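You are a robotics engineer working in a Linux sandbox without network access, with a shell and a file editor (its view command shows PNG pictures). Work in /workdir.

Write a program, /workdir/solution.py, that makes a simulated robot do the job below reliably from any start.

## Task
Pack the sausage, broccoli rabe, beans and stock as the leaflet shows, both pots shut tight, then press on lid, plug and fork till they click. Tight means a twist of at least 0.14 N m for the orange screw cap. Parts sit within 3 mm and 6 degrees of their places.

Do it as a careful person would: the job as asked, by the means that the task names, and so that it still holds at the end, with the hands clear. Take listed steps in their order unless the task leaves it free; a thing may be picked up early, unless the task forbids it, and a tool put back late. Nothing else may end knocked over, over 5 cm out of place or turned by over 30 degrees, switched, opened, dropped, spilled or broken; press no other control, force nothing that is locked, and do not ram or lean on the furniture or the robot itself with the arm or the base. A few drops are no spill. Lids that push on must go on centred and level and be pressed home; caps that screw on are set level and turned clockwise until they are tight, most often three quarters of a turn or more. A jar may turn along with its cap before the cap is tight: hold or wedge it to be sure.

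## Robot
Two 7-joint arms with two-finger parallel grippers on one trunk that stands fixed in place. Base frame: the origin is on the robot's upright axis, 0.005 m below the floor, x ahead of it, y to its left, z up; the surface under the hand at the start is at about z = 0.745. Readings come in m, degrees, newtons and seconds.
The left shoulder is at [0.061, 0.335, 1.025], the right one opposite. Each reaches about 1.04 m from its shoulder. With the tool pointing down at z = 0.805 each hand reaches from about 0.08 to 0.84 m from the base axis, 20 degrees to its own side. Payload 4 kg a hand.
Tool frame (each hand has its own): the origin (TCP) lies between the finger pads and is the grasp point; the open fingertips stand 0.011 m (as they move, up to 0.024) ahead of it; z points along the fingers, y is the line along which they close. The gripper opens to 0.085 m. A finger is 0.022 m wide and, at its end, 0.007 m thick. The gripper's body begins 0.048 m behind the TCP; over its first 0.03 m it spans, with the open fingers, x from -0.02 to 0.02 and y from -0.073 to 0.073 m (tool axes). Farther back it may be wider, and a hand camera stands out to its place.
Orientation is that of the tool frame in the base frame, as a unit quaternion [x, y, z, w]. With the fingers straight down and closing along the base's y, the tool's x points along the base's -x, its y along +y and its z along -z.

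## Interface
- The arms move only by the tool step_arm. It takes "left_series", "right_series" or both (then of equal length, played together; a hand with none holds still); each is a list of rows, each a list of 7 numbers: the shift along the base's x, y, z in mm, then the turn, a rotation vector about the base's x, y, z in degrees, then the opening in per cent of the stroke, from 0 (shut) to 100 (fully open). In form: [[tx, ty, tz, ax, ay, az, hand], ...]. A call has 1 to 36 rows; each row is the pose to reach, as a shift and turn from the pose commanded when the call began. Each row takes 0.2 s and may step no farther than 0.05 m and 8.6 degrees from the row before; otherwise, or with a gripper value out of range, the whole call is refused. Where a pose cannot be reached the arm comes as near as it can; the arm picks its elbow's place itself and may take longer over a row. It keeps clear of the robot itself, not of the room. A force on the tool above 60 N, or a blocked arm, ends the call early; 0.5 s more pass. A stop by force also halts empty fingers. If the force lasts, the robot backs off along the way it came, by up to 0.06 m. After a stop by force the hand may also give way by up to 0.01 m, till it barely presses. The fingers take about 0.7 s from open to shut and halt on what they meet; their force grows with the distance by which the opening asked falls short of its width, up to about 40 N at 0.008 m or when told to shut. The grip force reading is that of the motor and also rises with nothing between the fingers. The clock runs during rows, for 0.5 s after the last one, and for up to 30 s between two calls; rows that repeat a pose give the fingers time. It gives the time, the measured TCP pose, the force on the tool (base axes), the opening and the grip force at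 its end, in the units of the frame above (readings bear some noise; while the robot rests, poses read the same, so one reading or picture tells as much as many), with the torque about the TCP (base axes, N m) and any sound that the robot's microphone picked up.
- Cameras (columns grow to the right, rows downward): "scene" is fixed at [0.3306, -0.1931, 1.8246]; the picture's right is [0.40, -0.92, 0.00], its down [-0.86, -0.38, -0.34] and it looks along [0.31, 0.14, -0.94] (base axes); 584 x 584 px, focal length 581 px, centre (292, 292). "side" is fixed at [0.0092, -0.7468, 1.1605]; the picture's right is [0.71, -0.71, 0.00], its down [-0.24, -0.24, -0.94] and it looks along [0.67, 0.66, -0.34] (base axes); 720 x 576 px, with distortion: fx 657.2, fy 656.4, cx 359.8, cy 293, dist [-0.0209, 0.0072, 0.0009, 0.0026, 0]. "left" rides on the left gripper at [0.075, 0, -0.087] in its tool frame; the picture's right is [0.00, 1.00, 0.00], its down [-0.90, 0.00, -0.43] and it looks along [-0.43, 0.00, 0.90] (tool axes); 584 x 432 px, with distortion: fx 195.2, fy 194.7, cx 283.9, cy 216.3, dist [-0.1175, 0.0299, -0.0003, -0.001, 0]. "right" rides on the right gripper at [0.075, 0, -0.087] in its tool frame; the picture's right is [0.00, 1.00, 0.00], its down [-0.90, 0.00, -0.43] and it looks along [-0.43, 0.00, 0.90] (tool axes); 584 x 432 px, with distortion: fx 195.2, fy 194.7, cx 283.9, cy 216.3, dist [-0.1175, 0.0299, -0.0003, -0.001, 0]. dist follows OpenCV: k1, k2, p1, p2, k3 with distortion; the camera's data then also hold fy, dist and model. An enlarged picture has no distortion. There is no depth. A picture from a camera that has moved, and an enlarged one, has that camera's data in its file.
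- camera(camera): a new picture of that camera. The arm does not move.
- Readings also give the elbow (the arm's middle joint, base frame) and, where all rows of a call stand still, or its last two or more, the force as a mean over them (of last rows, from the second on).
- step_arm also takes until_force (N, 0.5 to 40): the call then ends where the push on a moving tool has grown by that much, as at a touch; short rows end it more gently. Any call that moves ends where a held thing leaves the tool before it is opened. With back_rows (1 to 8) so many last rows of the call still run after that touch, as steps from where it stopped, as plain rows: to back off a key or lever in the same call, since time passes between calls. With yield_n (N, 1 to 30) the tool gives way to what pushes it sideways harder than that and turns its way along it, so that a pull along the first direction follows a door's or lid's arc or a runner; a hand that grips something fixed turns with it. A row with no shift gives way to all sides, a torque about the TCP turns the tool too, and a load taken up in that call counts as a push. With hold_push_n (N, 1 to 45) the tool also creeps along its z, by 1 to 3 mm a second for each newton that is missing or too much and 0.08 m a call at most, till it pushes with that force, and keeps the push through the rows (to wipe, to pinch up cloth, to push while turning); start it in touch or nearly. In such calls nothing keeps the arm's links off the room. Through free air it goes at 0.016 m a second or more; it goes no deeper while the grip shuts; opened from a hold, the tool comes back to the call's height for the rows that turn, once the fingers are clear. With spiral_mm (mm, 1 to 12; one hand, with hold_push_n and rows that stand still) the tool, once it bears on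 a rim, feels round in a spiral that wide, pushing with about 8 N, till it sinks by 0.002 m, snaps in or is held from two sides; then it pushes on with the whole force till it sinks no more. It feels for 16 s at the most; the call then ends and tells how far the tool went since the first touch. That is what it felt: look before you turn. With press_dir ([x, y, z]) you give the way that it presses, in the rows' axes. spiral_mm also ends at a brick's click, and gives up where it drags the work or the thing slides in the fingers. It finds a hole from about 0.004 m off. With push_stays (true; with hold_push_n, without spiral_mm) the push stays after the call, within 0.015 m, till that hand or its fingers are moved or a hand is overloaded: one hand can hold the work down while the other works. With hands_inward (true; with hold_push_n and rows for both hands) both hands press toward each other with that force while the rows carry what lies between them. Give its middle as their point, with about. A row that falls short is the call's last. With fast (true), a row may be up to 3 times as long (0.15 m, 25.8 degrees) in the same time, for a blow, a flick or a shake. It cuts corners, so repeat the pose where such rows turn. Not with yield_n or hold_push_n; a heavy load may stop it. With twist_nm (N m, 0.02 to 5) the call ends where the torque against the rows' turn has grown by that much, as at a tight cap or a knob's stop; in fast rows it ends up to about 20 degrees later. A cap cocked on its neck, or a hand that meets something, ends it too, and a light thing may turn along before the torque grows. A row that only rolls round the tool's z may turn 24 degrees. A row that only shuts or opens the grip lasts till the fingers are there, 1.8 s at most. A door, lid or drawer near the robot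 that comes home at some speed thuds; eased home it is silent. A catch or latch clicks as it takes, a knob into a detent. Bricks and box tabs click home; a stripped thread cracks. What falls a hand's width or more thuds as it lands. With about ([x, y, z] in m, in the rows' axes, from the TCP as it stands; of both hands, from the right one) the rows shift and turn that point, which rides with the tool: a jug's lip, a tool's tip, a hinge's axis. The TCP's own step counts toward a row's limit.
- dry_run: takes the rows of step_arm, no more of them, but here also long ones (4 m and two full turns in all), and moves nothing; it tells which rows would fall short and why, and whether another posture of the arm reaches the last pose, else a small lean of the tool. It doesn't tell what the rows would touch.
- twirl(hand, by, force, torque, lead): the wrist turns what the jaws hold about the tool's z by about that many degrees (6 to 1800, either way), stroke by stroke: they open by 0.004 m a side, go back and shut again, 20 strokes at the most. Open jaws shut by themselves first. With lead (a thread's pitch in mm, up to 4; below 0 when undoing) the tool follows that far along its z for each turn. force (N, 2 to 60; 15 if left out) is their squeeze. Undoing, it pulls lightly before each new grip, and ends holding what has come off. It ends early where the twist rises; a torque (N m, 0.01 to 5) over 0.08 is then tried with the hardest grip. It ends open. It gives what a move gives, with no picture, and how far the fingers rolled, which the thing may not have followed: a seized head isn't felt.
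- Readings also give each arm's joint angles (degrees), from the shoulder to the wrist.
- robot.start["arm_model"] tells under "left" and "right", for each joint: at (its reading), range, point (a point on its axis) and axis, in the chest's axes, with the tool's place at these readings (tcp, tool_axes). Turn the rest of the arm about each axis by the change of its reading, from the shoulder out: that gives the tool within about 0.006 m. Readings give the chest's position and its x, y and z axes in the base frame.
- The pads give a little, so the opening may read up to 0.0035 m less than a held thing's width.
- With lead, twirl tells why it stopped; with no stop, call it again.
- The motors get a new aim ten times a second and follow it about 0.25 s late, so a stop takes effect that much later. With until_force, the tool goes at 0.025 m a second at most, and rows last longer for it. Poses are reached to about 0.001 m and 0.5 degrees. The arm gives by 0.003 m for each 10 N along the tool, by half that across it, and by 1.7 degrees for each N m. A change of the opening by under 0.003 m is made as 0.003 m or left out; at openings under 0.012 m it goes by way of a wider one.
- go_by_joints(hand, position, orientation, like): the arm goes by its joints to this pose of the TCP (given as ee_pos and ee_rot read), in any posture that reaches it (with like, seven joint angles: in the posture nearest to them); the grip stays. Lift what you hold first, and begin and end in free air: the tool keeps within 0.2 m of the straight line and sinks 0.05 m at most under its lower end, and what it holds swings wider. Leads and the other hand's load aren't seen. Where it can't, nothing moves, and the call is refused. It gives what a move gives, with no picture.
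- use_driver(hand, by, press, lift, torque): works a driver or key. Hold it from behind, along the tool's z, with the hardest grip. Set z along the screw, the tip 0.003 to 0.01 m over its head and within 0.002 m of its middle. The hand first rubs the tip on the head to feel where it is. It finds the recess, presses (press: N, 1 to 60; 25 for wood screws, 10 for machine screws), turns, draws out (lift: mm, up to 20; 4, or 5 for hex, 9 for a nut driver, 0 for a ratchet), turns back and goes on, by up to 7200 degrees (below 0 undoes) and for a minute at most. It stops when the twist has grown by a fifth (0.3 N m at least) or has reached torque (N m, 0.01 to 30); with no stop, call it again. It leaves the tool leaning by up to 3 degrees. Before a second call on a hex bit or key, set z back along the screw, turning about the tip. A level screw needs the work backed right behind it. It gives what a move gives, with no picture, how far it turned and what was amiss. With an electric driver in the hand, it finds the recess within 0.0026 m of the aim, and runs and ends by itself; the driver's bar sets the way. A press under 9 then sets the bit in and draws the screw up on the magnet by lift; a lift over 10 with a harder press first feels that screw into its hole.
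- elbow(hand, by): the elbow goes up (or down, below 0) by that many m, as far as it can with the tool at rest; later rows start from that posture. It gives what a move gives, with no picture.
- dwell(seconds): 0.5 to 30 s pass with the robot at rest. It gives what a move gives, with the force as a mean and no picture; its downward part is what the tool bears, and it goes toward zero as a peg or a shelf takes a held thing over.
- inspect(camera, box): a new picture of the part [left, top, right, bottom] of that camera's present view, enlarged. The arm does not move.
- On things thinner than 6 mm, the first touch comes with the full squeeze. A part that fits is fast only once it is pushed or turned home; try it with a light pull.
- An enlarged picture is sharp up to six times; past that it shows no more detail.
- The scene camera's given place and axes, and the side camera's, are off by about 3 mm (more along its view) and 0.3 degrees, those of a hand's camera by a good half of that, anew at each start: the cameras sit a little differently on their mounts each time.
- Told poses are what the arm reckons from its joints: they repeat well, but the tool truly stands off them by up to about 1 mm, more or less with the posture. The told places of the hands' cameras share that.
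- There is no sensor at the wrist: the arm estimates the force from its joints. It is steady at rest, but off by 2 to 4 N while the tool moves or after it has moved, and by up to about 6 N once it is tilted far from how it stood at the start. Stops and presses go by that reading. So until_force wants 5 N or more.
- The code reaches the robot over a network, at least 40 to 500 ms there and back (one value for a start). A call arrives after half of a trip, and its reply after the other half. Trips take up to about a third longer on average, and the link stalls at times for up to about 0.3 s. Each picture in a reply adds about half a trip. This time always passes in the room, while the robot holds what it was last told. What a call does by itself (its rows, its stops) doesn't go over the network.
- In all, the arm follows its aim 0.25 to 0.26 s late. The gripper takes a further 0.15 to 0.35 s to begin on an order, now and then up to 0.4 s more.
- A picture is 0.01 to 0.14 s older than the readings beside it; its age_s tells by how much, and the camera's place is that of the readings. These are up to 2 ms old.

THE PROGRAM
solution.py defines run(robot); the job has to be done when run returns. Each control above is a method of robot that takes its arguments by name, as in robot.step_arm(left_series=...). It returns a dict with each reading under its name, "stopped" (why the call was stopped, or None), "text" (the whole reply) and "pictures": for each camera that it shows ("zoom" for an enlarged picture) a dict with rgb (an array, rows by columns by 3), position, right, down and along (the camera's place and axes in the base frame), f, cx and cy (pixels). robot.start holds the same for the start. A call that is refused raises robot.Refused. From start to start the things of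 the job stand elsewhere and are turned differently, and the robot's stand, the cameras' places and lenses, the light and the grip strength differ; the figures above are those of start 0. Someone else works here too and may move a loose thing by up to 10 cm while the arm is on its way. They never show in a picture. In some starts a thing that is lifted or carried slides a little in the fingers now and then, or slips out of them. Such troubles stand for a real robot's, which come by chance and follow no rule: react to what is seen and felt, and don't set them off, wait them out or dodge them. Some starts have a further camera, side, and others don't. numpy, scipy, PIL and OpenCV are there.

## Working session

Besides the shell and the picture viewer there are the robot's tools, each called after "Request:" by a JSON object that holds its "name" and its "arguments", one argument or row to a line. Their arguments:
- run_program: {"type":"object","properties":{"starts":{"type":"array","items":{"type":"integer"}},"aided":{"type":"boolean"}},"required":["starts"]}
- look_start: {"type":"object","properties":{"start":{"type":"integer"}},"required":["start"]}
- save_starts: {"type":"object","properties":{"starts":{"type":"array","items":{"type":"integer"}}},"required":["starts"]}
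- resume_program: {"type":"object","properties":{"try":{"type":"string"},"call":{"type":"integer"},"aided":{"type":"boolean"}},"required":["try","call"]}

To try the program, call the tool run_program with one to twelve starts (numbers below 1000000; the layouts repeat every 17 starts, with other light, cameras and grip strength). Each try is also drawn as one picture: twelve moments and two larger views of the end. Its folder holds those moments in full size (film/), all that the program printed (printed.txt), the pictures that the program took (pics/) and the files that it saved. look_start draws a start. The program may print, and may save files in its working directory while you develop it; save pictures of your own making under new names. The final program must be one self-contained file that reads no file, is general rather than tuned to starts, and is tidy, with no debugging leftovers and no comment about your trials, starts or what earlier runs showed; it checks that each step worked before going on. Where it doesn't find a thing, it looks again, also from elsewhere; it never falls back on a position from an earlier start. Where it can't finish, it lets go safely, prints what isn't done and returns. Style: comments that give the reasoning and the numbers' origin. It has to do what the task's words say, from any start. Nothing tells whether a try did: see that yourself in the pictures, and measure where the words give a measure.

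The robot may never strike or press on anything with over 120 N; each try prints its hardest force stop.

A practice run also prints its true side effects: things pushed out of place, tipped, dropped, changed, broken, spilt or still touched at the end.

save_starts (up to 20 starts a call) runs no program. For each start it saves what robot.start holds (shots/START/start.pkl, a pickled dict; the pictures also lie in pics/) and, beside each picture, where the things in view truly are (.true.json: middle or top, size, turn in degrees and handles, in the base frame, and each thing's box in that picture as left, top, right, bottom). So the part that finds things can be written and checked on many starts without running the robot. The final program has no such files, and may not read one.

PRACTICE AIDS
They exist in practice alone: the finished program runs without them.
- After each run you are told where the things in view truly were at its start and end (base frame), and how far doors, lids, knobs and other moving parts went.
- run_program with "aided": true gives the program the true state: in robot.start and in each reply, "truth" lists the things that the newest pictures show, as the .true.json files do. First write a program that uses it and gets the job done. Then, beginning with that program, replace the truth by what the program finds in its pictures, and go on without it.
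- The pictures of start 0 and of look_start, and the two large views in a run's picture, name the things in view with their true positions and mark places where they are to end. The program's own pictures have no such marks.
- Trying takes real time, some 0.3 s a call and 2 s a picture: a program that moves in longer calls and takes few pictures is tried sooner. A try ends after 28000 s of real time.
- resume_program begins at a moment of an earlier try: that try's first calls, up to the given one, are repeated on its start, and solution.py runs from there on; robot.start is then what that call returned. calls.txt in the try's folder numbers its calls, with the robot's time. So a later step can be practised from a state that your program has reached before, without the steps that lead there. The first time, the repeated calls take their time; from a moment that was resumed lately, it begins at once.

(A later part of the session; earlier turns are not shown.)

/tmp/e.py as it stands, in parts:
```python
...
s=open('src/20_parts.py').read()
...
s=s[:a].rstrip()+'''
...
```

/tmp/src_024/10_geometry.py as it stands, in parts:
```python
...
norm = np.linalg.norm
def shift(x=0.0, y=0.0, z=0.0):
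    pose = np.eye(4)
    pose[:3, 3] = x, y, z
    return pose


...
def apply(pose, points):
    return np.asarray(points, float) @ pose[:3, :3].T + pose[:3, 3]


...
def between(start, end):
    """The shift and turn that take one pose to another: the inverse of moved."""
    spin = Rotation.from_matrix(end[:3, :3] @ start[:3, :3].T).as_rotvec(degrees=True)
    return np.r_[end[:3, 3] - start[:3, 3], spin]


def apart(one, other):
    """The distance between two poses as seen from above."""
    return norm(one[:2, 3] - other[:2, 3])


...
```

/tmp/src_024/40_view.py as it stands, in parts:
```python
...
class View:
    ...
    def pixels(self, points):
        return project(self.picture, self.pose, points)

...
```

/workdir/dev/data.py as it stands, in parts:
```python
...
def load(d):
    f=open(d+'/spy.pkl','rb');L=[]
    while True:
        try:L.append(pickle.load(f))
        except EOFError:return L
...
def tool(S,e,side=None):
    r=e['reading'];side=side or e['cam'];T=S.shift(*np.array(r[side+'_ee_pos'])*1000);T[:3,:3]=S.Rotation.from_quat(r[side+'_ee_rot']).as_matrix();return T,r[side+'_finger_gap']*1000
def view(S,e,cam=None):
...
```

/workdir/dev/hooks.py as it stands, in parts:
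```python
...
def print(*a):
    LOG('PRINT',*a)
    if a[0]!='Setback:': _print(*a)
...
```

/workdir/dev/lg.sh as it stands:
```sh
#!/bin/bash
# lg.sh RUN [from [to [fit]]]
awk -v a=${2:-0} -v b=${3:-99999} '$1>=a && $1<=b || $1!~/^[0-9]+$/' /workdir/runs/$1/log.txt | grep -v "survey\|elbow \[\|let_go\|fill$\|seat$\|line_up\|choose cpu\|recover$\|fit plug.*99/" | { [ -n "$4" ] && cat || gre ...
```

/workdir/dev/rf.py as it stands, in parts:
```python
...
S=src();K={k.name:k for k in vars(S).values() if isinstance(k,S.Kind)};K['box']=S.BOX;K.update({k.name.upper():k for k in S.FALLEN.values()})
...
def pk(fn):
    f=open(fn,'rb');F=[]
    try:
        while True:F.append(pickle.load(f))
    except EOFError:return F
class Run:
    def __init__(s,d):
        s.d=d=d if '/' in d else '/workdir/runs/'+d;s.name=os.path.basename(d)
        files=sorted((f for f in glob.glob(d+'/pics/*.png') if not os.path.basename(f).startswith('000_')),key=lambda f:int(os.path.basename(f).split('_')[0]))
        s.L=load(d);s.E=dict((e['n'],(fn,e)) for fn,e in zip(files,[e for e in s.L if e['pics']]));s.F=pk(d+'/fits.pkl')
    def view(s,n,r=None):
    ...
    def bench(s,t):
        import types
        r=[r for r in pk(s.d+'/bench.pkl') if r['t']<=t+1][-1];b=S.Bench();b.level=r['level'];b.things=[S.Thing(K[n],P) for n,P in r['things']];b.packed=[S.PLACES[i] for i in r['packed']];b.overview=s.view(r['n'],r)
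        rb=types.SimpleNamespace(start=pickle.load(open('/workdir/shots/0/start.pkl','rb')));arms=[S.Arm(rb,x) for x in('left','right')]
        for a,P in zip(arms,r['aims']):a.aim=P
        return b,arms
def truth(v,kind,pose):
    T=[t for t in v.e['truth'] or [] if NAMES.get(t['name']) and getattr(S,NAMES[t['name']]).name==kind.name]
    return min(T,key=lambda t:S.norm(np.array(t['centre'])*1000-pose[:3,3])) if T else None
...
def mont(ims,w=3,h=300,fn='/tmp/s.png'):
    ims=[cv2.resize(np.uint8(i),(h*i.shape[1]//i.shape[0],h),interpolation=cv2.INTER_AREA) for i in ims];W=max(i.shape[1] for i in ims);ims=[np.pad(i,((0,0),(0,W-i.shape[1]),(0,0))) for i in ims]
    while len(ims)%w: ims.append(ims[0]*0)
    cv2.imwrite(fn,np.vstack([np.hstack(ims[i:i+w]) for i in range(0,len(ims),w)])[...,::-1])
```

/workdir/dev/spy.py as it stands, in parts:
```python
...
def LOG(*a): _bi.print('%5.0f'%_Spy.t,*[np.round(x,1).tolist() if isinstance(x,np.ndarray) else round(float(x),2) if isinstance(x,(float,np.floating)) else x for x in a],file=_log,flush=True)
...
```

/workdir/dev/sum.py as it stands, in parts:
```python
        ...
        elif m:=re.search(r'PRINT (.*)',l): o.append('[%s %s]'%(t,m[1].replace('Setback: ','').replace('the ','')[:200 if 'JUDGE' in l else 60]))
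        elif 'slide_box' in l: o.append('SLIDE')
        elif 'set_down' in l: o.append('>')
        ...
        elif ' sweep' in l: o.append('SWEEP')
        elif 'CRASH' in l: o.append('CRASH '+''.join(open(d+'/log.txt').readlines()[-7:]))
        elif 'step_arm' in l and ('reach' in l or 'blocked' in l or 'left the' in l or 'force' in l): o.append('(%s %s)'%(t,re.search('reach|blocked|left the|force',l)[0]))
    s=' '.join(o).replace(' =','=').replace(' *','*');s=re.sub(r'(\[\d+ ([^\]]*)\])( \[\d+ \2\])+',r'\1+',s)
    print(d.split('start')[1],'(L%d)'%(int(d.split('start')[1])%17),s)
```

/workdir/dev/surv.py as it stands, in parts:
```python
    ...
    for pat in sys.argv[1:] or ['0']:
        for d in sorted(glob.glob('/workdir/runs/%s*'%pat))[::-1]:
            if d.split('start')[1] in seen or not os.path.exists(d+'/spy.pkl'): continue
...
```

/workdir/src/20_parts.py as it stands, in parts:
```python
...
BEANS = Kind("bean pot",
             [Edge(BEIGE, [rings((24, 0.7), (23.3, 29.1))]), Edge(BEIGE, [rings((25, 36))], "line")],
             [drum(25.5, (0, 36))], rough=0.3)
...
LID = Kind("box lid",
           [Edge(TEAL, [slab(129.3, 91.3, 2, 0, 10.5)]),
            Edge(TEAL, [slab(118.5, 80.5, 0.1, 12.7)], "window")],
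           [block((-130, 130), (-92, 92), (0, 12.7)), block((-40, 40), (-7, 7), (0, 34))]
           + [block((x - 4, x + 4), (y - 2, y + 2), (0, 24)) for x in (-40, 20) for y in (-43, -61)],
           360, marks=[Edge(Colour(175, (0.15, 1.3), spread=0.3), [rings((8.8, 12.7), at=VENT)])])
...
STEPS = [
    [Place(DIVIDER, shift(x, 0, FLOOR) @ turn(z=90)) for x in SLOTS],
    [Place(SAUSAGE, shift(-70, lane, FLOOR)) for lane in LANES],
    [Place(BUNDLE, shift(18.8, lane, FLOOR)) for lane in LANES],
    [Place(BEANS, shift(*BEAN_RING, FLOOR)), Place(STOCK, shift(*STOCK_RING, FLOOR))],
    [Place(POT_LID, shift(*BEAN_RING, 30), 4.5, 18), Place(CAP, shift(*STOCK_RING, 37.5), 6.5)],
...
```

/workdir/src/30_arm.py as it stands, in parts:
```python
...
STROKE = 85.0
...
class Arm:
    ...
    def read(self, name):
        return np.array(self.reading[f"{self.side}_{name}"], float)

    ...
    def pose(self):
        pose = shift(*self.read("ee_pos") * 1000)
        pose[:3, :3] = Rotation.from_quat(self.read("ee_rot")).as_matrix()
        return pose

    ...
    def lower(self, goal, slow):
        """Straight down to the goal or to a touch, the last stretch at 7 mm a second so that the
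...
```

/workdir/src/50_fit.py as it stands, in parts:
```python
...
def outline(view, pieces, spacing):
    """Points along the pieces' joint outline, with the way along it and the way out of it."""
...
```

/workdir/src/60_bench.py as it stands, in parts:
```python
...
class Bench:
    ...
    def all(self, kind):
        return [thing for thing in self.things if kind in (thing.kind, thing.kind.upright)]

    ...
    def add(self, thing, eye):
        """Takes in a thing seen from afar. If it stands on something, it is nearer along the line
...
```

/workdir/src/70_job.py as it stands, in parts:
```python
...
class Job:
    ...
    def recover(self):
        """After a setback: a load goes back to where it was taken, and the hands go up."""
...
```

```bash
cd /workdir; cat build.sh; cat > dev/drops.py <<'EOF'
# ---- development: drop things on purpose, go on after a failed step
def _drops(P):
    rng=[];done=set();_tr=Job.travel;_pe=Job.persist
    def travel(s,arm,goal):
        if not rng: rng.append(np.random.default_rng(int(s.robot.start['left_ee_pos'][0]*1e5)+_SEED))
        if s.load and s.load[0] is arm and apart(arm.aim,goal)>60:
            k=s.load[1].kind;key=(k.name,len(s.bench.packed))
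            if key not in done and not k.upright:
                done.add(key)
                if rng[0].random()<P.get(k.name,0):
                    def follow(poses,**g):
                        del arm.follow
                        n=min(rng[0].integers(4,17),len(poses)-3)
                        rows=[[*map(float,between(arm.aim,p)),float((arm.opening if i<n-1 else min(arm.hold.free+4,85))/STROKE*100)] for i,p in enumerate(poses[:n+2])]
                        arm.reading=s.robot.step_arm(**{arm.side+'_series':rows});arm.aim=poses[n+1];arm.follow([arm.aim]*3);arm.reading=dict(arm.reading,stopped='DROP %d'%n);return False
                    arm.follow=follow
        return _tr(s,arm,goal)
    def persist(s,action,tries):
        try: _pe(s,action,min(tries,9))
        except Setback:
            if not s.bench.overview: raise
            step=next(st for st in STEPS if any(p not in s.bench.packed for p in st));LOG('PRINT SKIP');s.recover()
            if step[0].kind in (BEANS,LID): raise
            s.bench.packed+=[p for p in step if p not in s.bench.packed]
    Job.travel=travel;Job.persist=persist
_SEED=1
_drops({'divider':.6,'sausage':.3,'broccoli rabe':.4,'bean pot':.7,'stock pot':.7,'green lid':.7,'orange cap':.7,'box lid':.7,'plug':.7,'fork':.7})
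EOF
```

```text
#!/bin/bash
cd /workdir
python - "$1" <<'P'
import glob,sys
s='\n\n\n'.join(open(f).read().strip('\n') for f in sorted(glob.glob('src/*.py')))+'\n'
if sys.argv[1]!='clean': s+='\n'+open('dev/spy.py').read()+open('dev/hooks.py').read()
open('solution.py','w').write(s);compile(s,'s','exec');print(s.count('\n'),'lines')
P
python -m pyflakes solution.py 2>/dev/null | head
```

```bash
cd /workdir; sed -i "s#^open('solution.py'#if sys.argv[1]=='drop': s+=open('dev/drops.py').read()\nopen('solution.py'#" build.sh; ./build.sh drop
```

```text
2162 lines
```

Request:
{"name": "run_program", "arguments": {
  "starts": [0,1,4,6,9,10,14],
  "aided": true
}}

```text
start 0: the program ran to its end; ended at 886 s after 489 calls; force stops 0; side effects: none; picture: runs/025_start0/film.png
truly, at the start (base frame, m): supper box middle [0.692, -0.08, 0.773], turned -100.0 degrees; divider middle [0.549, 0.041, 0.773], turned -12.0 degrees; divider middle [0.588, 0.033, 0.773], turned -12.0 degrees; browned sausage middle [0.505, -0.4, 0.758], turned 122.0 degrees; broccoli rabe bundle middle [0.789, -0.318, 0.763], turned -110.0 degrees; browned sausage middle [0.48, -0.261, 0.758], turned -158.0 degrees; broccoli rabe bundle middle [0.576, -0.307, 0.771], turned -67.0 degrees; browned sausage middle [0.76, -0.256, 0.77], turned 173.0 degrees; broccoli rabe bundle middle [0.764, -0.436, 0.764], turned 152.0 degrees; white bean pot middle [0.534, -0.101, 0.763], turned -109.0 degrees; chicken stock pot middle [0.49, -0.181, 0.767], turned -43.0 degrees; green pot lid middle [0.497, -0.307, 0.753], turned -100.0 degrees; orange screw cap middle [0.45, -0.377, 0.753], turned -98.0 degrees; box lid middle [0.778, 0.177, 0.762], turned -10.0 degrees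; vent plug middle [0.489, 0.036, 0.755], turned -122.0 degrees; travel fork middle [0.555, 0.33, 0.752], turned -86.0 degrees
truly, at the end (base frame, m): supper box middle [0.692, -0.081, 0.773], turned -100.0 degrees; divider middle [0.564, 0.068, 0.764], turned -155.0 degrees; divider middle [0.57, 0.036, 0.768], turned 24.0 degrees; browned sausage middle [0.652, -0.001, 0.762], turned -100.0 degrees; broccoli rabe bundle middle [0.689, -0.099, 0.763], turned -25.0 degrees; browned sausage middle [0.48, -0.261, 0.758], turned -158.0 degrees; broccoli rabe bundle middle [0.637, -0.089, 0.763], turned -33.0 degrees; browned sausage middle [0.761, -0.257, 0.77], turned 173.0 degrees; broccoli rabe bundle middle [0.764, -0.436, 0.764], turned 152.0 degrees; white bean pot middle [0.534, -0.101, 0.763], turned -109.0 degrees; chicken stock pot middle [0.49, -0.181, 0.767], turned -43.0 degrees; green pot lid middle [0.497, -0.307, 0.753], turned -100.0 degrees; orange screw cap middle [0.45, -0.377, 0.753], turned -98.0 degrees; box lid middle [0.778, 0.177, 0.762], turned -10.0 degrees; vent plug middle [0.489, 0.036, 0.755], turned -122.0 degrees; travel fork middle [0.555, 0.33, 0.752], turned -86.0 degrees

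start 1: the program ran to its end; ended at 1229 s after 690 calls; force stops 0; side effects: none; picture: runs/025_start1/film.png
truly, at the start (base frame, m): supper box middle [0.746, 0.083, 0.759], turned -91.0 degrees; divider middle [0.537, 0.128, 0.759], turned -2.0 degrees; divider middle [0.577, 0.127, 0.759], turned -2.0 degrees; browned sausage middle [0.654, -0.27, 0.755], turned -96.0 degrees; broccoli rabe bundle middle [0.596, -0.172, 0.749], turned 77.0 degrees; browned sausage middle [0.564, -0.273, 0.743], turned -178.0 degrees; broccoli rabe bundle middle [0.72, -0.081, 0.75], turned -173.0 degrees; browned sausage middle [0.851, -0.291, 0.743], turned -107.0 degrees; broccoli rabe bundle middle [0.716, -0.158, 0.757], turned 133.0 degrees; white bean pot middle [0.502, -0.001, 0.749], turned -179.0 degrees; chicken stock pot middle [0.562, -0.085, 0.753], turned -176.0 degrees; green pot lid middle [0.557, -0.204, 0.738], turned 174.0 degrees; orange screw cap middle [0.5, -0.13, 0.738], turned -91.0 degrees; box lid middle [0.695, 0.334, 0.748], turned -2.0 degrees; vent plug middle [0.47, 0.277, 0.739], turned -117.0 degrees; travel fork middle [0.502, 0.394, 0.737], turned -87.0 degrees
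truly, at the end (base frame, m): supper box middle [0.781, -0.042, 0.766], turned -88.0 degrees; divider middle [0.78, -0.026, 0.764], turned 92.0 degrees; divider middle [0.618, 0.104, 0.733], turned 164.0 degrees; browned sausage middle [0.724, 0.025, 0.751], turned -88.0 degrees; broccoli rabe bundle middle [0.733, -0.067, 0.757], turned 138.0 degrees; browned sausage middle [0.778, 0.024, 0.751], turned 93.0 degrees; broccoli rabe bundle middle [0.843, -0.06, 0.756], turned 163.0 degrees; browned sausage middle [0.834, 0.028, 0.751], turned -88.0 degrees; broccoli rabe bundle middle [0.787, -0.061, 0.757], turned -178.0 degrees; white bean pot middle [0.825, -0.13, 0.764], turned 150.0 degrees; chicken stock pot middle [0.742, -0.132, 0.769], turned -169.0 degrees; green pot lid middle [0.557, -0.204, 0.738], turned 174.0 degrees; orange screw cap middle [0.711, -0.146, 0.774], turned -83.0 degrees; box lid middle [0.781, -0.04, 0.803], turned -88.0 degrees; vent plug middle [0.824, 0.032, 0.801], turned 138.0 degrees; travel fork middle [0.73, -0.052, 0.805], turned -88.0 degrees

start 4: the program ran to its end; ended at 735 s after 398 calls; force stops 0; side effects: none; picture: runs/025_start4/film.png
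truly, at the start (base frame, m): supper box middle [0.741, 0.306, 0.77], turned 104.0 degrees; divider middle [0.503, 0.309, 0.77], turned 9.0 degrees; divider middle [0.543, 0.315, 0.77], turned 9.0 degrees; browned sausage middle [0.667, 0.077, 0.766], turned 162.0 degrees; broccoli rabe bundle middle [0.943, -0.012, 0.756], turned 117.0 degrees; browned sausage middle [0.54, 0.004, 0.754], turned 79.0 degrees; broccoli rabe bundle middle [0.877, -0.041, 0.768], turned 26.0 degrees; browned sausage middle [0.775, 0.164, 0.754], turned -161.0 degrees; broccoli rabe bundle middle [0.629, -0.017, 0.756], turned -84.0 degrees; white bean pot middle [0.62, 0.174, 0.76], turned 39.0 degrees; chicken stock pot middle [0.575, -0.132, 0.764], turned -92.0 degrees; green pot lid middle [0.65, -0.106, 0.749], turned 108.0 degrees; orange screw cap middle [0.539, 0.176, 0.749], turned 45.0 degrees; box lid middle [0.62, 0.592, 0.759], turned 105.0 degrees; vent plug middle [0.396, 0.574, 0.751], turned 136.0 degrees; travel fork middle [0.443, 0.505, 0.748], turned 15.0 degrees
truly, at the end (base frame, m): supper box middle [0.708, 0.333, 0.77], turned 103.0 degrees; divider middle [0.509, 0.311, 0.761], turned 179.0 degrees; divider middle [0.696, 0.384, 0.769], turned 103.0 degrees; browned sausage middle [0.724, 0.264, 0.758], turned 104.0 degrees; broccoli rabe bundle middle [0.757, 0.364, 0.76], turned 140.0 degrees; browned sausage middle [0.672, 0.251, 0.758], turned 103.0 degrees; broccoli rabe bundle middle [0.705, 0.35, 0.76], turned 142.0 degrees; browned sausage middle [0.778, 0.277, 0.758], turned 103.0 degrees; broccoli rabe bundle middle [0.651, 0.338, 0.76], turned -102.0 degrees; white bean pot middle [0.647, 0.409, 0.771], turned -1.0 degrees; chicken stock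 pot middle [0.575, -0.132, 0.764], turned -92.0 degrees; green pot lid middle [0.65, -0.106, 0.749], turned 108.0 degrees; orange screw cap middle [0.539, 0.176, 0.749], turned 45.0 degrees; box lid middle [0.62, 0.592, 0.759], turned 105.0 degrees; vent plug middle [0.396, 0.574, 0.751], turned 136.0 degrees; travel fork middle [0.443, 0.505, 0.748], turned 15.0 degrees
Not done: bean pot, stock pot, green lid, orange cap, box lid, plug, fork

start 6: the program ran to its end; ended at 614 s after 405 calls; force stops 0; side effects: none; picture: runs/025_start6/film.png
truly, at the start (base frame, m): supper box middle [0.573, 0.218, 0.77], turned -70.0 degrees; divider middle [0.37, 0.197, 0.77], turned 15.0 degrees; divider middle [0.408, 0.207, 0.77], turned 15.0 degrees; browned sausage middle [0.518, -0.197, 0.754], turned 125.0 degrees; broccoli rabe bundle middle [0.488, -0.121, 0.756], turned 151.0 degrees; browned sausage middle [0.58, -0.108, 0.766], turned -118.0 degrees; broccoli rabe bundle middle [0.388, -0.079, 0.756], turned 11.0 degrees; browned sausage middle [0.766, -0.066, 0.754], turned -103.0 degrees; broccoli rabe bundle middle [0.615, -0.195, 0.768], turned 19.0 degrees; white bean pot middle [0.448, 0.076, 0.76], turned 174.0 degrees; chicken stock pot middle [0.386, 0.003, 0.764], turned -76.0 degrees; green pot lid middle [0.375, -0.161, 0.749], turned 60.0 degrees; orange screw cap middle [0.476, -0.22, 0.749], turned -78.0 degrees; box lid middle [0.45, 0.481, 0.759], turned 18.0 degrees; vent plug middle [0.286, 0.243, 0.751], turned 115.0 degrees; travel fork middle [0.272, 0.409, 0.748], turned 105.0 degrees
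truly, at the end (base frame, m): supper box middle [0.575, 0.217, 0.77], turned -70.0 degrees; divider middle [0.379, 0.19, 0.761], turned -139.0 degrees; divider middle [0.571, 0.232, 0.769], turned 110.0 degrees; browned sausage middle [0.499, 0.264, 0.758], turned 110.0 degrees; broccoli rabe bundle middle [0.531, 0.181, 0.76], turned 170.0 degrees; browned sausage middle [0.551, 0.283, 0.758], turned -70.0 degrees; broccoli rabe bundle middle [0.582, 0.199, 0.76], turned 29.0 degrees; browned sausage middle [0.604, 0.302, 0.759], turned -70.0 degrees; broccoli rabe bundle middle [0.641, 0.134, 0.764], turned -12.0 degrees; white bean pot middle [0.448, 0.076, 0.76], turned 174.0 degrees; chicken stock pot middle [0.386, 0.003, 0.764], turned -76.0 degrees; green pot lid middle [0.375, -0.161, 0.749], turned 60.0 degrees; orange screw cap middle [0.476, -0.22, 0.749], turned -78.0 degrees; box lid middle [0.45, 0.481, 0.759], turned 18.0 degrees; vent plug middle [0.286, 0.243, 0.751], turned 115.0 degrees; travel fork middle [0.272, 0.409, 0.748], turned 105.0 degrees

start 9: the program ran to its end; ended at 277 s after 173 calls; force stops 0; side effects: none; picture: runs/025_start9/film.png
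truly, at the start (base frame, m): supper box middle [0.579, 0.136, 0.763], turned -85.0 degrees; divider middle [0.36, 0.184, 0.763], turned 1.0 degrees; divider middle [0.4, 0.184, 0.763], turned 1.0 degrees; browned sausage middle [0.499, -0.127, 0.76], turned -117.0 degrees; broccoli rabe bundle middle [0.371, -0.101, 0.749], turned 158.0 degrees; browned sausage middle [0.599, -0.264, 0.755], turned -91.0 degrees; broccoli rabe bundle middle [0.412, -0.258, 0.749], turned 111.0 degrees; browned sausage middle [0.746, -0.191, 0.748], turned 59.0 degrees; broccoli rabe bundle middle [0.677, -0.054, 0.761], turned -66.0 degrees; white bean pot middle [0.421, 0.041, 0.753], turned 4.0 degrees; chicken stock pot middle [0.323, 0.022, 0.757], turned -16.0 degrees; green pot lid middle [0.396, -0.144, 0.743], turned 146.0 degrees; orange screw cap middle [0.354, -0.048, 0.743], turned 139.0 degrees; box lid middle [0.542, 0.4, 0.752], turned 8.0 degrees; vent plug middle [0.313, 0.152, 0.745], turned 24.0 degrees; travel fork middle [0.338, 0.416, 0.742], turned -76.0 degrees
truly, at the end (base frame, m): supper box middle [0.579, 0.136, 0.763], turned -85.0 degrees; divider middle [0.578, 0.15, 0.762], turned 95.0 degrees; divider middle [0.585, 0.083, 0.762], turned 95.0 degrees; browned sausage middle [0.599, -0.012, 0.748], turned -167.0 degrees; broccoli rabe bundle middle [0.371, -0.101, 0.749], turned 158.0 degrees; browned sausage middle [0.519, 0.201, 0.752], turned -84.0 degrees; broccoli rabe bundle middle [0.412, -0.258, 0.749], turned 111.0 degrees; browned sausage middle [0.573, 0.206, 0.752], turned 95.0 degrees; broccoli rabe bundle middle [0.677, -0.054, 0.761], turned -66.0 degrees; white bean pot middle [0.421, 0.041, 0.753], turned 4.0 degrees; chicken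 stock pot middle [0.323, 0.022, 0.757], turned -16.0 degrees; green pot lid middle [0.396, -0.144, 0.743], turned 146.0 degrees; orange screw cap middle [0.354, -0.048, 0.743], turned 139.0 degrees; box lid middle [0.542, 0.4, 0.752], turned 8.0 degrees; vent plug middle [0.313, 0.152, 0.745], turned 24.0 degrees; travel fork middle [0.338, 0.416, 0.742], turned -76.0 degrees

start 10: the program ran to its end; ended at 135 s after 88 calls; force stops 0; side effects: none; picture: runs/025_start10/film.png
truly, at the start (base frame, m): supper box middle [0.772, 0.005, 0.77], turned 86.0 degrees; divider middle [0.568, 0.111, 0.77], turned -23.0 degrees; divider middle [0.604, 0.096, 0.77], turned -23.0 degrees; browned sausage middle [0.477, -0.151, 0.755], turned -122.0 degrees; broccoli rabe bundle middle [0.618, -0.28, 0.768], turned 156.0 degrees; browned sausage middle [0.695, -0.229, 0.767], turned -105.0 degrees; broccoli rabe bundle middle [0.727, -0.331, 0.768], turned 43.0 degrees; browned sausage middle [0.788, -0.247, 0.767], turned 71.0 degrees; broccoli rabe bundle middle [0.746, -0.403, 0.761], turned 69.0 degrees; white bean pot middle [0.577, -0.063, 0.76], turned -153.0 degrees; chicken stock pot middle [0.458, -0.258, 0.764], turned 64.0 degrees; green pot lid middle [0.5, -0.018, 0.75], turned 68.0 degrees; orange screw cap middle [0.549, -0.233, 0.75], turned -102.0 degrees; box lid middle [0.87, 0.272, 0.759], turned -14.0 degrees; vent plug middle [0.495, 0.07, 0.752], turned -127.0 degrees; travel fork middle [0.663, 0.333, 0.749], turned 147.0 degrees
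truly, at the end (base frame, m): supper box middle [0.772, 0.005, 0.77], turned 86.0 degrees; divider middle [0.655, 0.108, 0.797], turned -23.0 degrees; divider middle [0.605, 0.096, 0.77], turned -23.0 degrees; browned sausage middle [0.477, -0.151, 0.755], turned -122.0 degrees; broccoli rabe bundle middle [0.618, -0.28, 0.768], turned 156.0 degrees; browned sausage middle [0.695, -0.229, 0.767], turned -105.0 degrees; broccoli rabe bundle middle [0.727, -0.331, 0.768], turned 43.0 degrees; browned sausage middle [0.788, -0.247, 0.767], turned 71.0 degrees; broccoli rabe bundle middle [0.746, -0.403, 0.761], turned 69.0 degrees; white bean pot middle [0.577, -0.063, 0.76], turned -153.0 degrees; chicken stock pot middle [0.458, -0.258, 0.764], turned 64.0 degrees; green pot lid middle [0.5, -0.018, 0.75], turned 68.0 degrees; orange screw cap middle [0.549, -0.233, 0.75], turned -102.0 degrees; box lid middle [0.87, 0.272, 0.759], turned -14.0 degrees; vent plug middle [0.495, 0.07, 0.752], turned -127.0 degrees; travel fork middle [0.663, 0.333, 0.749], turned 147.0 degrees

start 14: the program ran to its end; ended at 395 s after 228 calls; force stops 0; side effects: none; picture: runs/025_start14/film.png
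truly, at the start (base frame, m): supper box middle [0.741, -0.133, 0.767], turned -115.0 degrees; divider middle [0.563, -0.035, 0.767], turned -13.0 degrees; divider middle [0.602, -0.044, 0.767], turned -13.0 degrees; browned sausage middle [0.784, -0.409, 0.76], turned -14.0 degrees; broccoli rabe bundle middle [0.517, -0.426, 0.753], turned -146.0 degrees; browned sausage middle [0.515, -0.332, 0.752], turned 124.0 degrees; broccoli rabe bundle middle [0.413, -0.46, 0.753], turned 112.0 degrees; browned sausage middle [0.669, -0.49, 0.764], turned 18.0 degrees; broccoli rabe bundle middle [0.792, -0.539, 0.753], turned -44.0 degrees; white bean pot middle [0.544, -0.208, 0.757], turned -17.0 degrees; chicken stock pot middle [0.489, -0.137, 0.761], turned 166.0 degrees; green pot lid middle [0.496, -0.379, 0.747], turned -103.0 degrees; orange screw cap middle [0.413, -0.414, 0.747], turned -57.0 degrees; box lid middle [0.783, 0.149, 0.756], turned -10.0 degrees; vent plug middle [0.516, -0.014, 0.749], turned -17.0 degrees; travel fork middle [0.626, 0.277, 0.746], turned -118.0 degrees
truly, at the end (base frame, m): supper box middle [0.741, -0.133, 0.767], turned -115.0 degrees; divider middle [0.718, -0.181, 0.766], turned -115.0 degrees; divider middle [0.642, -0.055, 0.744], turned 160.0 degrees; browned sausage middle [0.821, -0.093, 0.756], turned 65.0 degrees; broccoli rabe bundle middle [0.684, -0.127, 0.757], turned -84.0 degrees; browned sausage middle [0.771, -0.069, 0.756], turned -115.0 degrees; broccoli rabe bundle middle [0.413, -0.46, 0.753], turned 112.0 degrees; browned sausage middle [0.722, -0.046, 0.756], turned 65.0 degrees; broccoli rabe bundle middle [0.733, -0.15, 0.757], turned 2.0 degrees; white bean pot middle [0.544, -0.208, 0.757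], turned -17.0 degrees; chicken stock pot middle [0.489, -0.137, 0.761], turned 166.0 degrees; green pot lid middle [0.496, -0.379, 0.747], turned -103.0 degrees; orange screw cap middle [0.413, -0.414, 0.747], turned -57.0 degrees; box lid middle [0.783, 0.149, 0.756], turned -10.0 degrees; vent plug middle [0.516, -0.014, 0.749], turned -17.0 degrees; travel fork middle [0.626, 0.277, 0.746], turned -118.0 degrees
```

```bash
cd /workdir/dev; python - <<'EOF'
s=open('sum.py').read()
s=s.replace("o.append('CRASH '+''.join(open(d+'/log.txt').readlines()[-7:]))","o.append('CRASH '+' '.join(re.sub(r'File.*line|[~^]+','',x).strip() for x in open(d+'/log.txt').readlines()[-6:]))")
s=s.replace("    print(d.split","""    for a,b in [(r' \\w\\w\\w/[lr]\\d+\\*?=0\\.[0-5]( T| p\\*)?','.'),(r'(left|right) arm was stopped: ',''),(r'\\(\\d+ left the\\) (\\[\\d+) stopped in row (\\d+)[^\\]]*',r'\\1 SLIP \\2'),('is not where it was seen','lost'),('no grip gets (.*?) to its place',r'nogrip \\1'),('something is in way of fingers at','blocked'),('is nowhere to be seen','nowhere'),('broccoli rabe','bro'),('divider','div'),('sausage','sau'),(r'\\[\\d+ Not done[^\\]]*\\]','NOTDONE')]: s=re.sub(a,b,s)
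    s=re.sub(r'(\\S+ \\[\\d+ ([^\\]]*)\\])( \\S+ \\[\\d+ \\2\\])+',r'\\1++',s)
    print(d.split""")
open('sum.py','w').write(s)
EOF
python sum.py 025 | cut -c1-1100
```

```text
0 (L0) div/r2 [111 DROP 5] div/r4 [211 div does not go into its place] > [241 nogrip div]+ [241 SKIP]. sau/r10 [345 box lost] > sau/r12 [401 jaws missed sau]++ [648 SKIP] bro/r7 >. bro/r6 [748 DROP 12] bro/r6=2.3. BRO/r14 CRASH 2108, in <lambda> _wrap(Job,'pick',lambda s,t,p,m:['=====',_nm(t.kind),p.arm.side,'cost',p.cost,p.arm.polar(p.take@p.grip.pose),p.arm.polar(p.leave@p.grip.pose)],lambda s,p,t,*a:['gap',p.arm.gap,'F',p.arm.read('gripper_force'),'cost',p.cost,p.arm.polar(p.arm.aim),'drop',p.leave[2,3]-p.goal[2,3]])  AttributeError: 'NoneType' object has no attribute 'arm'  886 cpu 116.13
1 (L1) div/l5=0.8 div/l5 [140 DROP 10] [150 nogrip div]+ [150 SKIP]. sau/r15 >... bro/r10 > [436 DROP 11]. bro/r20 > bro/l11 (558 left the)=0.3 sto/r3 [611 DROP 10] bea/l7 [650 DROP 13] ora/l4 [692 DROP 12] [703 nogrip orange cap]+ [703 SKIP]. PLU/l14 > PLU/r19 >. for/l4 (992 thud) [994 DROP 12] for/l9 [1050 box lost] >. p [1229 JUDGE 16 divid[-1.1, -0.5, -1.0] y0 t3 div sausa[1.3, -0.9, -3.5] y0 t45 brocc[4.7, 5.2, 1.0] y0 t3 sausa[3.9, -0.9, -3.5] y1 t3 brocc[1.1, 7.4, -0.0] y0 t3 sausa[1.7, 1.2, -3.5] y0 t7 brocc[0.4, 5.4,]
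4 (L4) div/l3 [119 DROP 5]. SLIDE [198 nogrip div]+ [208 SKIP]... bro/l2 [361 DROP 8] bro/l8 >. bro/r15 > [496 DROP 10]. bro/r20 (584 left the) >. bea/l1 [683 DROP 11] [691 nogrip bean pot]+ [691 SKIP] NOTDONE [691 JUDGE 16 div brocc[-1.6, -1.0, -0.0] y0 t180 bean [-0.8, 1.9, 7.0] y0 t88 sto gre ora box plu for]
6 (L6) div/l1 [95 DROP 6] div/l1=1.1 div/l1=1.1 div/l1=1.2. [212 nogrip div]+ [221 SKIP] sau/l6 [272 DROP 8]. sau/r13 [348 sau lost]... bro/l1 [520 DROP 7]. bro/l9 [594 DROP 15] BRO/l18 CRASH 2108, in <lambda> _wrap(Job,'pick',lambda s,t,p,m:['=====',_nm(t.kind),p.arm.side,'cost',p.cost,p.arm.polar(p.take@p.grip.pose),p.arm.polar(p.leave@p.grip.pose)],lambda s,p,t,*a:['gap',p.arm.gap,'F',p.arm.read('gripper_force'),'cost',p.cost,p.arm.polar(p.arm.aim),'drop',p.leave[2,3]-p.goal[2,3]])  AttributeError: 'NoneType' object has no attribute 'arm'  614 cpu 81.93
9 (L9) div/l1=0.1. sau/l5 [166 DROP 9].. sau/l17 CRASH 2108, in <lambda> _wrap(Job,'pick',lambda s,t,p,m:['=====',_nm(t.kind),p.arm.side,'cost',p.cost,p.arm.polar(p.take@p.grip.pose),p.arm.polar(p.leave@p.grip.pose)],lambda s,p,t,*a:['gap',p.arm.gap,'F',p.arm.read('gripper_force'),'cost',p.cost,p.arm.polar(p.arm.aim),'drop',p.leave[2,3]-p.goal[2,3]])  AttributeError: 'NoneType' object has no attribute 'arm'  277 cpu 31.71
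10 (L10) div/l6 [110 DROP 12] div/l5 CRASH 2108, in <lambda> _wrap(Job,'pick',lambda s,t,p,m:['=====',_nm(t.kind),p.arm.side,'cost',p.cost,p.arm.polar(p.take@p.grip.pose),p.arm.polar(p.leave@p.grip.pose)],lambda s,p,t,*a:['gap',p.arm.gap,'F',p.arm.read('gripper_force'),'cost',p.cost,p.arm.polar(p.arm.aim),'drop',p.leave[2,3]-p.goal[2,3]])  AttributeError: 'NoneType' object has no attribute 'arm'  135 cpu 19.7
14 (L14) div/r3=0.3 div/r5 [149 DROP 4] [160 nogrip div]+ [160 SKIP]..... BRO/r18 CRASH 2108, in <lambda> _wrap(Job,'pick',lambda s,t,p,m:['=====',_nm(t.kind),p.arm.side,'cost',p.cost,p.arm.polar(p.take@p.grip.pose),p.arm.polar(p.leave@p.grip.pose)],lambda s,p,t,*a:['gap',p.arm.gap,'F',p.arm.read('gripper_force'),'cost',p.cost,p.arm.polar(p.arm.aim),'drop',p.leave[2,3]-p.goal[2,3]])  AttributeError: 'NoneType' object has no attribute 'arm'  394 cpu 45.7
```

```bash
cd /workdir/dev; sed -i "s/'drop',p.leave\[2,3\]-p.goal\[2,3\]\])/'drop',p.leave[2,3]-p.goal[2,3]] if p else ['REPLAN'])/" hooks.py; sed -i "s/        elif 'slide_box' in l/        elif 'REPLAN' in l: o.append('?')\n        elif 'hand_over' in l: o.append('HAND')\n        elif 'slide_box' in l/" sum.py; cat > fell.py <<'EOF'
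"""fell.py PREFIX [kind]: the scene after each drop"""
from rf import *
import re
ims=[]
for d in sorted(glob.glob('/workdir/runs/'+sys.argv[1]+'*')):
    R=Run(d);L=open(d+'/log.txt').readlines()
    for l in L:
        if m:=re.search('===== (.*) (left|right) cost',l): k=K[m[1].lower()];side=m[2]
        if re.search('PRINT.*(DROP|left the)',l) and (len(sys.argv)<3 or re.search(sys.argv[2],k.name)):
            t=int(l.split()[0]);e0=[e for e in R.L if e['reading'].get('time_s',1e9)<=t+.5][-1];p=np.array(e0['reading'][side+'_ee_pos'])*1000
            try: b=R.bench(min(r['t'] for r in pk(d+'/bench.pkl') if r['t']>t))[0]
            except ValueError: continue
            v=b.overview;T=truth(v,k,S.shift(*p))
            if not T: continue
            c=np.array(T['centre'])*1000;x=min(b.all(k),key=lambda x:S.norm(x.pose[:3,3]-c),default=None);w=60 if k in(S.DIVIDER,S.LID,S.FORK) else 35
            q=v.pixels(c[None])[0];M=np.array([[100/w,0,100-q[0]*100/w],[0,100/w,100-q[1]*100/w]]);im=cv2.warpAffine(v.picture['rgb'],M,(200,200),flags=cv2.INTER_CUBIC)
            if x:
                for u in v.pixels(S.outline(v,[S.apply(x.pose,y) for y in x.kind.edges[0].pieces],3)[0]): cv2.circle(im,tuple(np.int32((M@[*u,1]).round())),0,(255,0,255) if x.kind.upright else (255,255,0))
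            cv2.putText(im,'%s:%d z%d t%d'%(R.name[9:],t,c[2]-b.level,T['tilt']),(2,12),0,.45,(255,255,255));ims.append(im)
mont(ims,min(7,len(ims)),200)
EOF
OMP_NUM_THREADS=1 python fell.py 025
```

```text
(no output)
```

View /tmp/s.png

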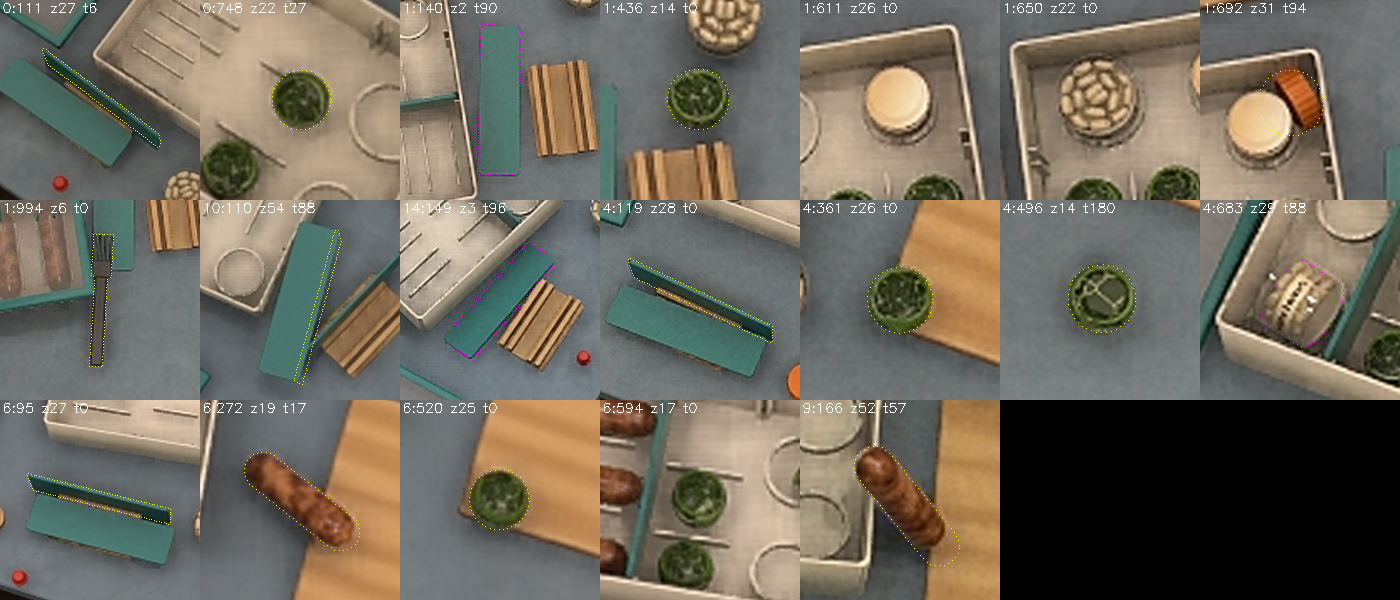

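```bash
cd /workdir/dev; ./lg.sh 025_start0 392 401 | tail -4; echo; ./lg.sh 025_start1 1005 1050 fit | grep -v "rate\|span 16\|span 8" | head -14; grep "fit box lid" ../runs/025_start1/log.txt | awk '$1>1000' | head -1; echo; ./lg.sh 025_start6 120 160 fit | grep -B1 "check" | head -4;  ./lg.sh 025_start6 335 348 fit | head -3; grep "rate BROC\|rate broc" ../runs/025_start14/log.txt | head -8 | cut -c1-110; ./lg.sh 025_start0 128 140 fit | head
```

```text
 _wrap(Job,'pick',lambda s,t,p,m:['=====',_nm(t.kind),p.arm.side,'cost',p.cost,p.arm.polar(p.take@p.grip.pose),p.arm.polar(p.leave@p.grip.po
 ^^^^^
AttributeError: 'NoneType' object has no attribute 'arm'


 1006 pick ===== fork left cost 8.83 [-8.6 609.5 768.6 -19.9 1.9 -95.6] [-20.0 675.7 820.6 -19.0 -6.2 -71.9]
 1022 fit fork #551 1 span 4 sup 0.89 d [0.2 0.7 -0.3 0 0 0.1] err [-0.8 -0.2 -0.2] tilt 0/0
 1027 lower -> True [-0.7 -0.3 0 0.2 0 0.2] F [-0.4 1.2 0.6] gap 40.0
 1027 fit fork #555 1 span 4 sup 0.9 d [-0.2 0 -0.2 0 0 -0.1] err [-1.0 -0.2 -0.1] tilt 0/0
 1027 fit fork #555 2 span 4 sup 0.89 d [-0.1 0 -0.2 0 0 -0.1] err [-0.9 -0.2 -0.1] tilt 0/0
 1029 lower -> True [0.2 -0.3 0.3 0.2 0 0.2] F [0 1.3 0] gap 40.0
 1031 pick -> gap 14.0 F 38.6 cost 10.03 [-8.5 608.3 759.9 -19.9 2.1 -95.9] drop 0
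 1034 fit box lid #561 1 span 4 sup 0.05 d [0.2 -0.1 0 0 0 0.2] err [-55.2 125.8 -23.4] yaw -5 tilt 0/17
 1041 fit box lid #567 1 span 4 sup 0.32 d [2.4 -1.1 0.1 0 0 0.8] err [4.5 -7.6 -7.2] yaw 2 tilt 0/3
 1048 fit box lid #572 1 span 4 sup 0.31 d [2.4 -1.2 0.1 0 0 0.7] err [4.4 -7.7 -7.2] yaw 2 tilt 0/3
 1050 PRINT Setback: the box is not where it was seen
 1034     fit box lid #561 1 span 4 sup 0.05 d [0.2, -0.1, 0.0, -0.0, -0.0, 0.2] err [-55.2, 125.8, -23.4] yaw -5 tilt 0/17

 141 fit divider #100 1 span 8 sup 0.99 d [3.1 0.9 -0.1 0 0 0.2] err [3.2 1.2 -0.1] tilt 0/0
 141 check -> 1.06 [0.2 3.2 -0.1 0 0 0.2]
 348 fit sausage #244 1 span 8 sup 0 d [0 0 0 0 0 0.1] err [-54.8 58.7 1.1] yaw 1 tilt 0/45
 348 fit sausage #244 1 span 16 sup 0 d [0 0 0 0 0 0.1] err [-54.8 58.7 1.1] yaw 1 tilt 0/45
 348 PRINT Setback: the sausage is not where it was seen
   65     fit rate broccoli rabe #38 like 0.93 sup 1.0 score 1.4 err [1.5, -1.2, 1.0] yaw -0 tilt 0/0
   65     fit rate BROCCOLI RABE #39 like 0.87 sup 0.89 score 1.2 err [1.8, 1.1, 6.0] yaw 0 tilt 90/0
   65     fit rate broccoli rabe #40 like 0.91 sup 1.0 score 1.36 err [2.2, 0.0, 1.0] yaw 0 tilt 0/0
   65     fit rate BROCCOLI RABE #41 like 0.85 sup 0.79 score 1.1 err [1.0, 1.8, 6.0] yaw -0 tilt 90/0
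 137 fit divider #83 1 span 8 sup 0.67 d [-1.8 0.2 -0.1 0 0 0] err [2.2 1.1 -4.5] tilt 0/6
 137 fit divider #83 1 span 16 sup 0.67 d [-1.8 0.2 -0.1 0 0 0] err [2.3 1.1 -4.5] tilt 0/6
 137 fit divider #84 1 span 8 sup 0.38 d [-0.4 -0.5 0 0 0 -1.7] err [2.0 1.1 -4.4] tilt 0/6
 137 fit divider #84 1 span 16 sup 0.38 d [0 0 0.1 0 0 0] err [2.0 1.1 -4.4] tilt 0/6
 137 fit divider #84 1 span 16 sup 0.66 d [-0.1 -0.1 0.1 0 0 0.1] err [5.0 11.8 20.6] tilt 0/6
 137 fit divider #84 1 span 16 sup 0.67 d [-0.3 0.5 -0.3 0 0 0] err [8.0 23.0 45.2] tilt 0/6
 137 fit divider #84 1 span 16 sup 0.63 d [-1.8 -7.0 0 0 0 0.2] err [2.1 0.5 10.6] yaw 1 tilt 25/6
 137 fit divider #84 1 span 16 sup 0.53 d [-1.7 -8.5 -0.3 0 0 0.2] err [2.2 -0.9 10.2] yaw 1 tilt 25/6
 137 fit divider #84 1 span 16 sup 0.67 d [0.1 1.3 0 0 0 0.5] err [5.8 15.3 25.6] yaw 1 tilt 50/6
 137 fit divider #84 1 span 16 sup 0.97 d [-0.7 -3.3 -0.2 0 0 -0.1] err [5.1 10.7 25.4] tilt 50/6
```

```bash
cd /workdir/dev; cat > slips.py <<'EOF'
from rf import *
import re
for d in sorted(glob.glob('/workdir/runs/%s*'%sys.argv[1])):
    if not os.path.exists(d+'/fits.pkl'): continue
    L=load(d)
    for a,e in zip(L,L[1:]):
        if 'left the tool' in e['text'] and e['tag'] not in('pick','tighten'):
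            side='left' if 'left_series' in e['args'] else 'right';rows=e['args'][side+'_series'];r=e['reading']
            mv=(np.array(r[side+'_ee_pos'])-a['reading'][side+'_ee_pos'])*1000
            print(os.path.basename(d)[1:].replace('start',''),e['tag'],'row',re.search(r'row (\d+)',e['text'])[1],'/',len(rows),'xy %d/%d z %d'%(S.norm(mv[:2]),S.norm(rows[-1][:2]),mv[2]),'w%d'%(a['reading'][side+'_finger_gap']*1000),end=' | ')
EOF
python slips.py 02; grep -a -B8 -m1 "jaws missed" ../runs/025_start0/log.txt | cut -c1-130 | tail -5
```

```text
20_2 line_up row 4 / 21 xy 0/406 z 66 w35 | 21_3 line_up row 12 / 17 xy 245/326 z 55 w24 | 22_7 line_up row 12 / 21 xy 127/285 z 55 w24 | 22_7 line_up row 16 / 19 xy 303/338 z 93 w13 | 23_1 line_up row 8 / 20 xy 73/329 z 71 w36 | 23_2 line_up row 5 / 21 xy 3/177 z 63 w4 | 23_2 line_up row 6 / 11 xy 19/114 z 68 w34 | 23_3 line_up row 11 / 17 xy 152/287 z 57 w37 | 23_3 set_down row 13 / 20 xy 0/0 z -57 w34 | 23_3 set_down row 5 / 17 xy 113/422 z 0 w13 | 23_7 line_up row 6 / 17 xy 23/325 z 66 w36 | 23_7 set_down row 5 / 14 xy 136/346 z 0 w13 | 24_13 line_up row 7 / 17 xy 35/326 z 68 w24 | 24_13 set_down row 21 / 22 xy 464/464 z 69 w36 | 24_3 line_up row 11 / 22 xy 75/207 z 62 w3 | 24_7 line_up row 4 / 15 xy 0/270 z 65 w34 | 24_7 line_up row 5 / 22 xy 2/239 z 69 w14 |   390   lower -> True [-0.0, 0.7, -0.2, -0.1, 0.1, -0.2] F [1.4, -1.6, 0.1] gap 48.3
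  390     fit sausage #236 1 span 4 sup 0.81 d [-0.3, -0.1, -5.0, -0.5, -3.3, 0.5] err [3.1, 1.8, 10.7] yaw -2 tilt 21/0
  390     fit sausage #236 2 span 4 sup 0.73 d [-0.1, -0.0, -2.8, -0.4, -2.3, 0.2] err [3.6, 1.8, 12.8] yaw -2 tilt 22/0
  392   lower -> True [0.2, 0.3, -0.0, 0.1, -0.1, -0.1] F [1.2, -0.8, -0.3] gap 48.3
  401 PRINT Setback: the jaws missed the sausage
```

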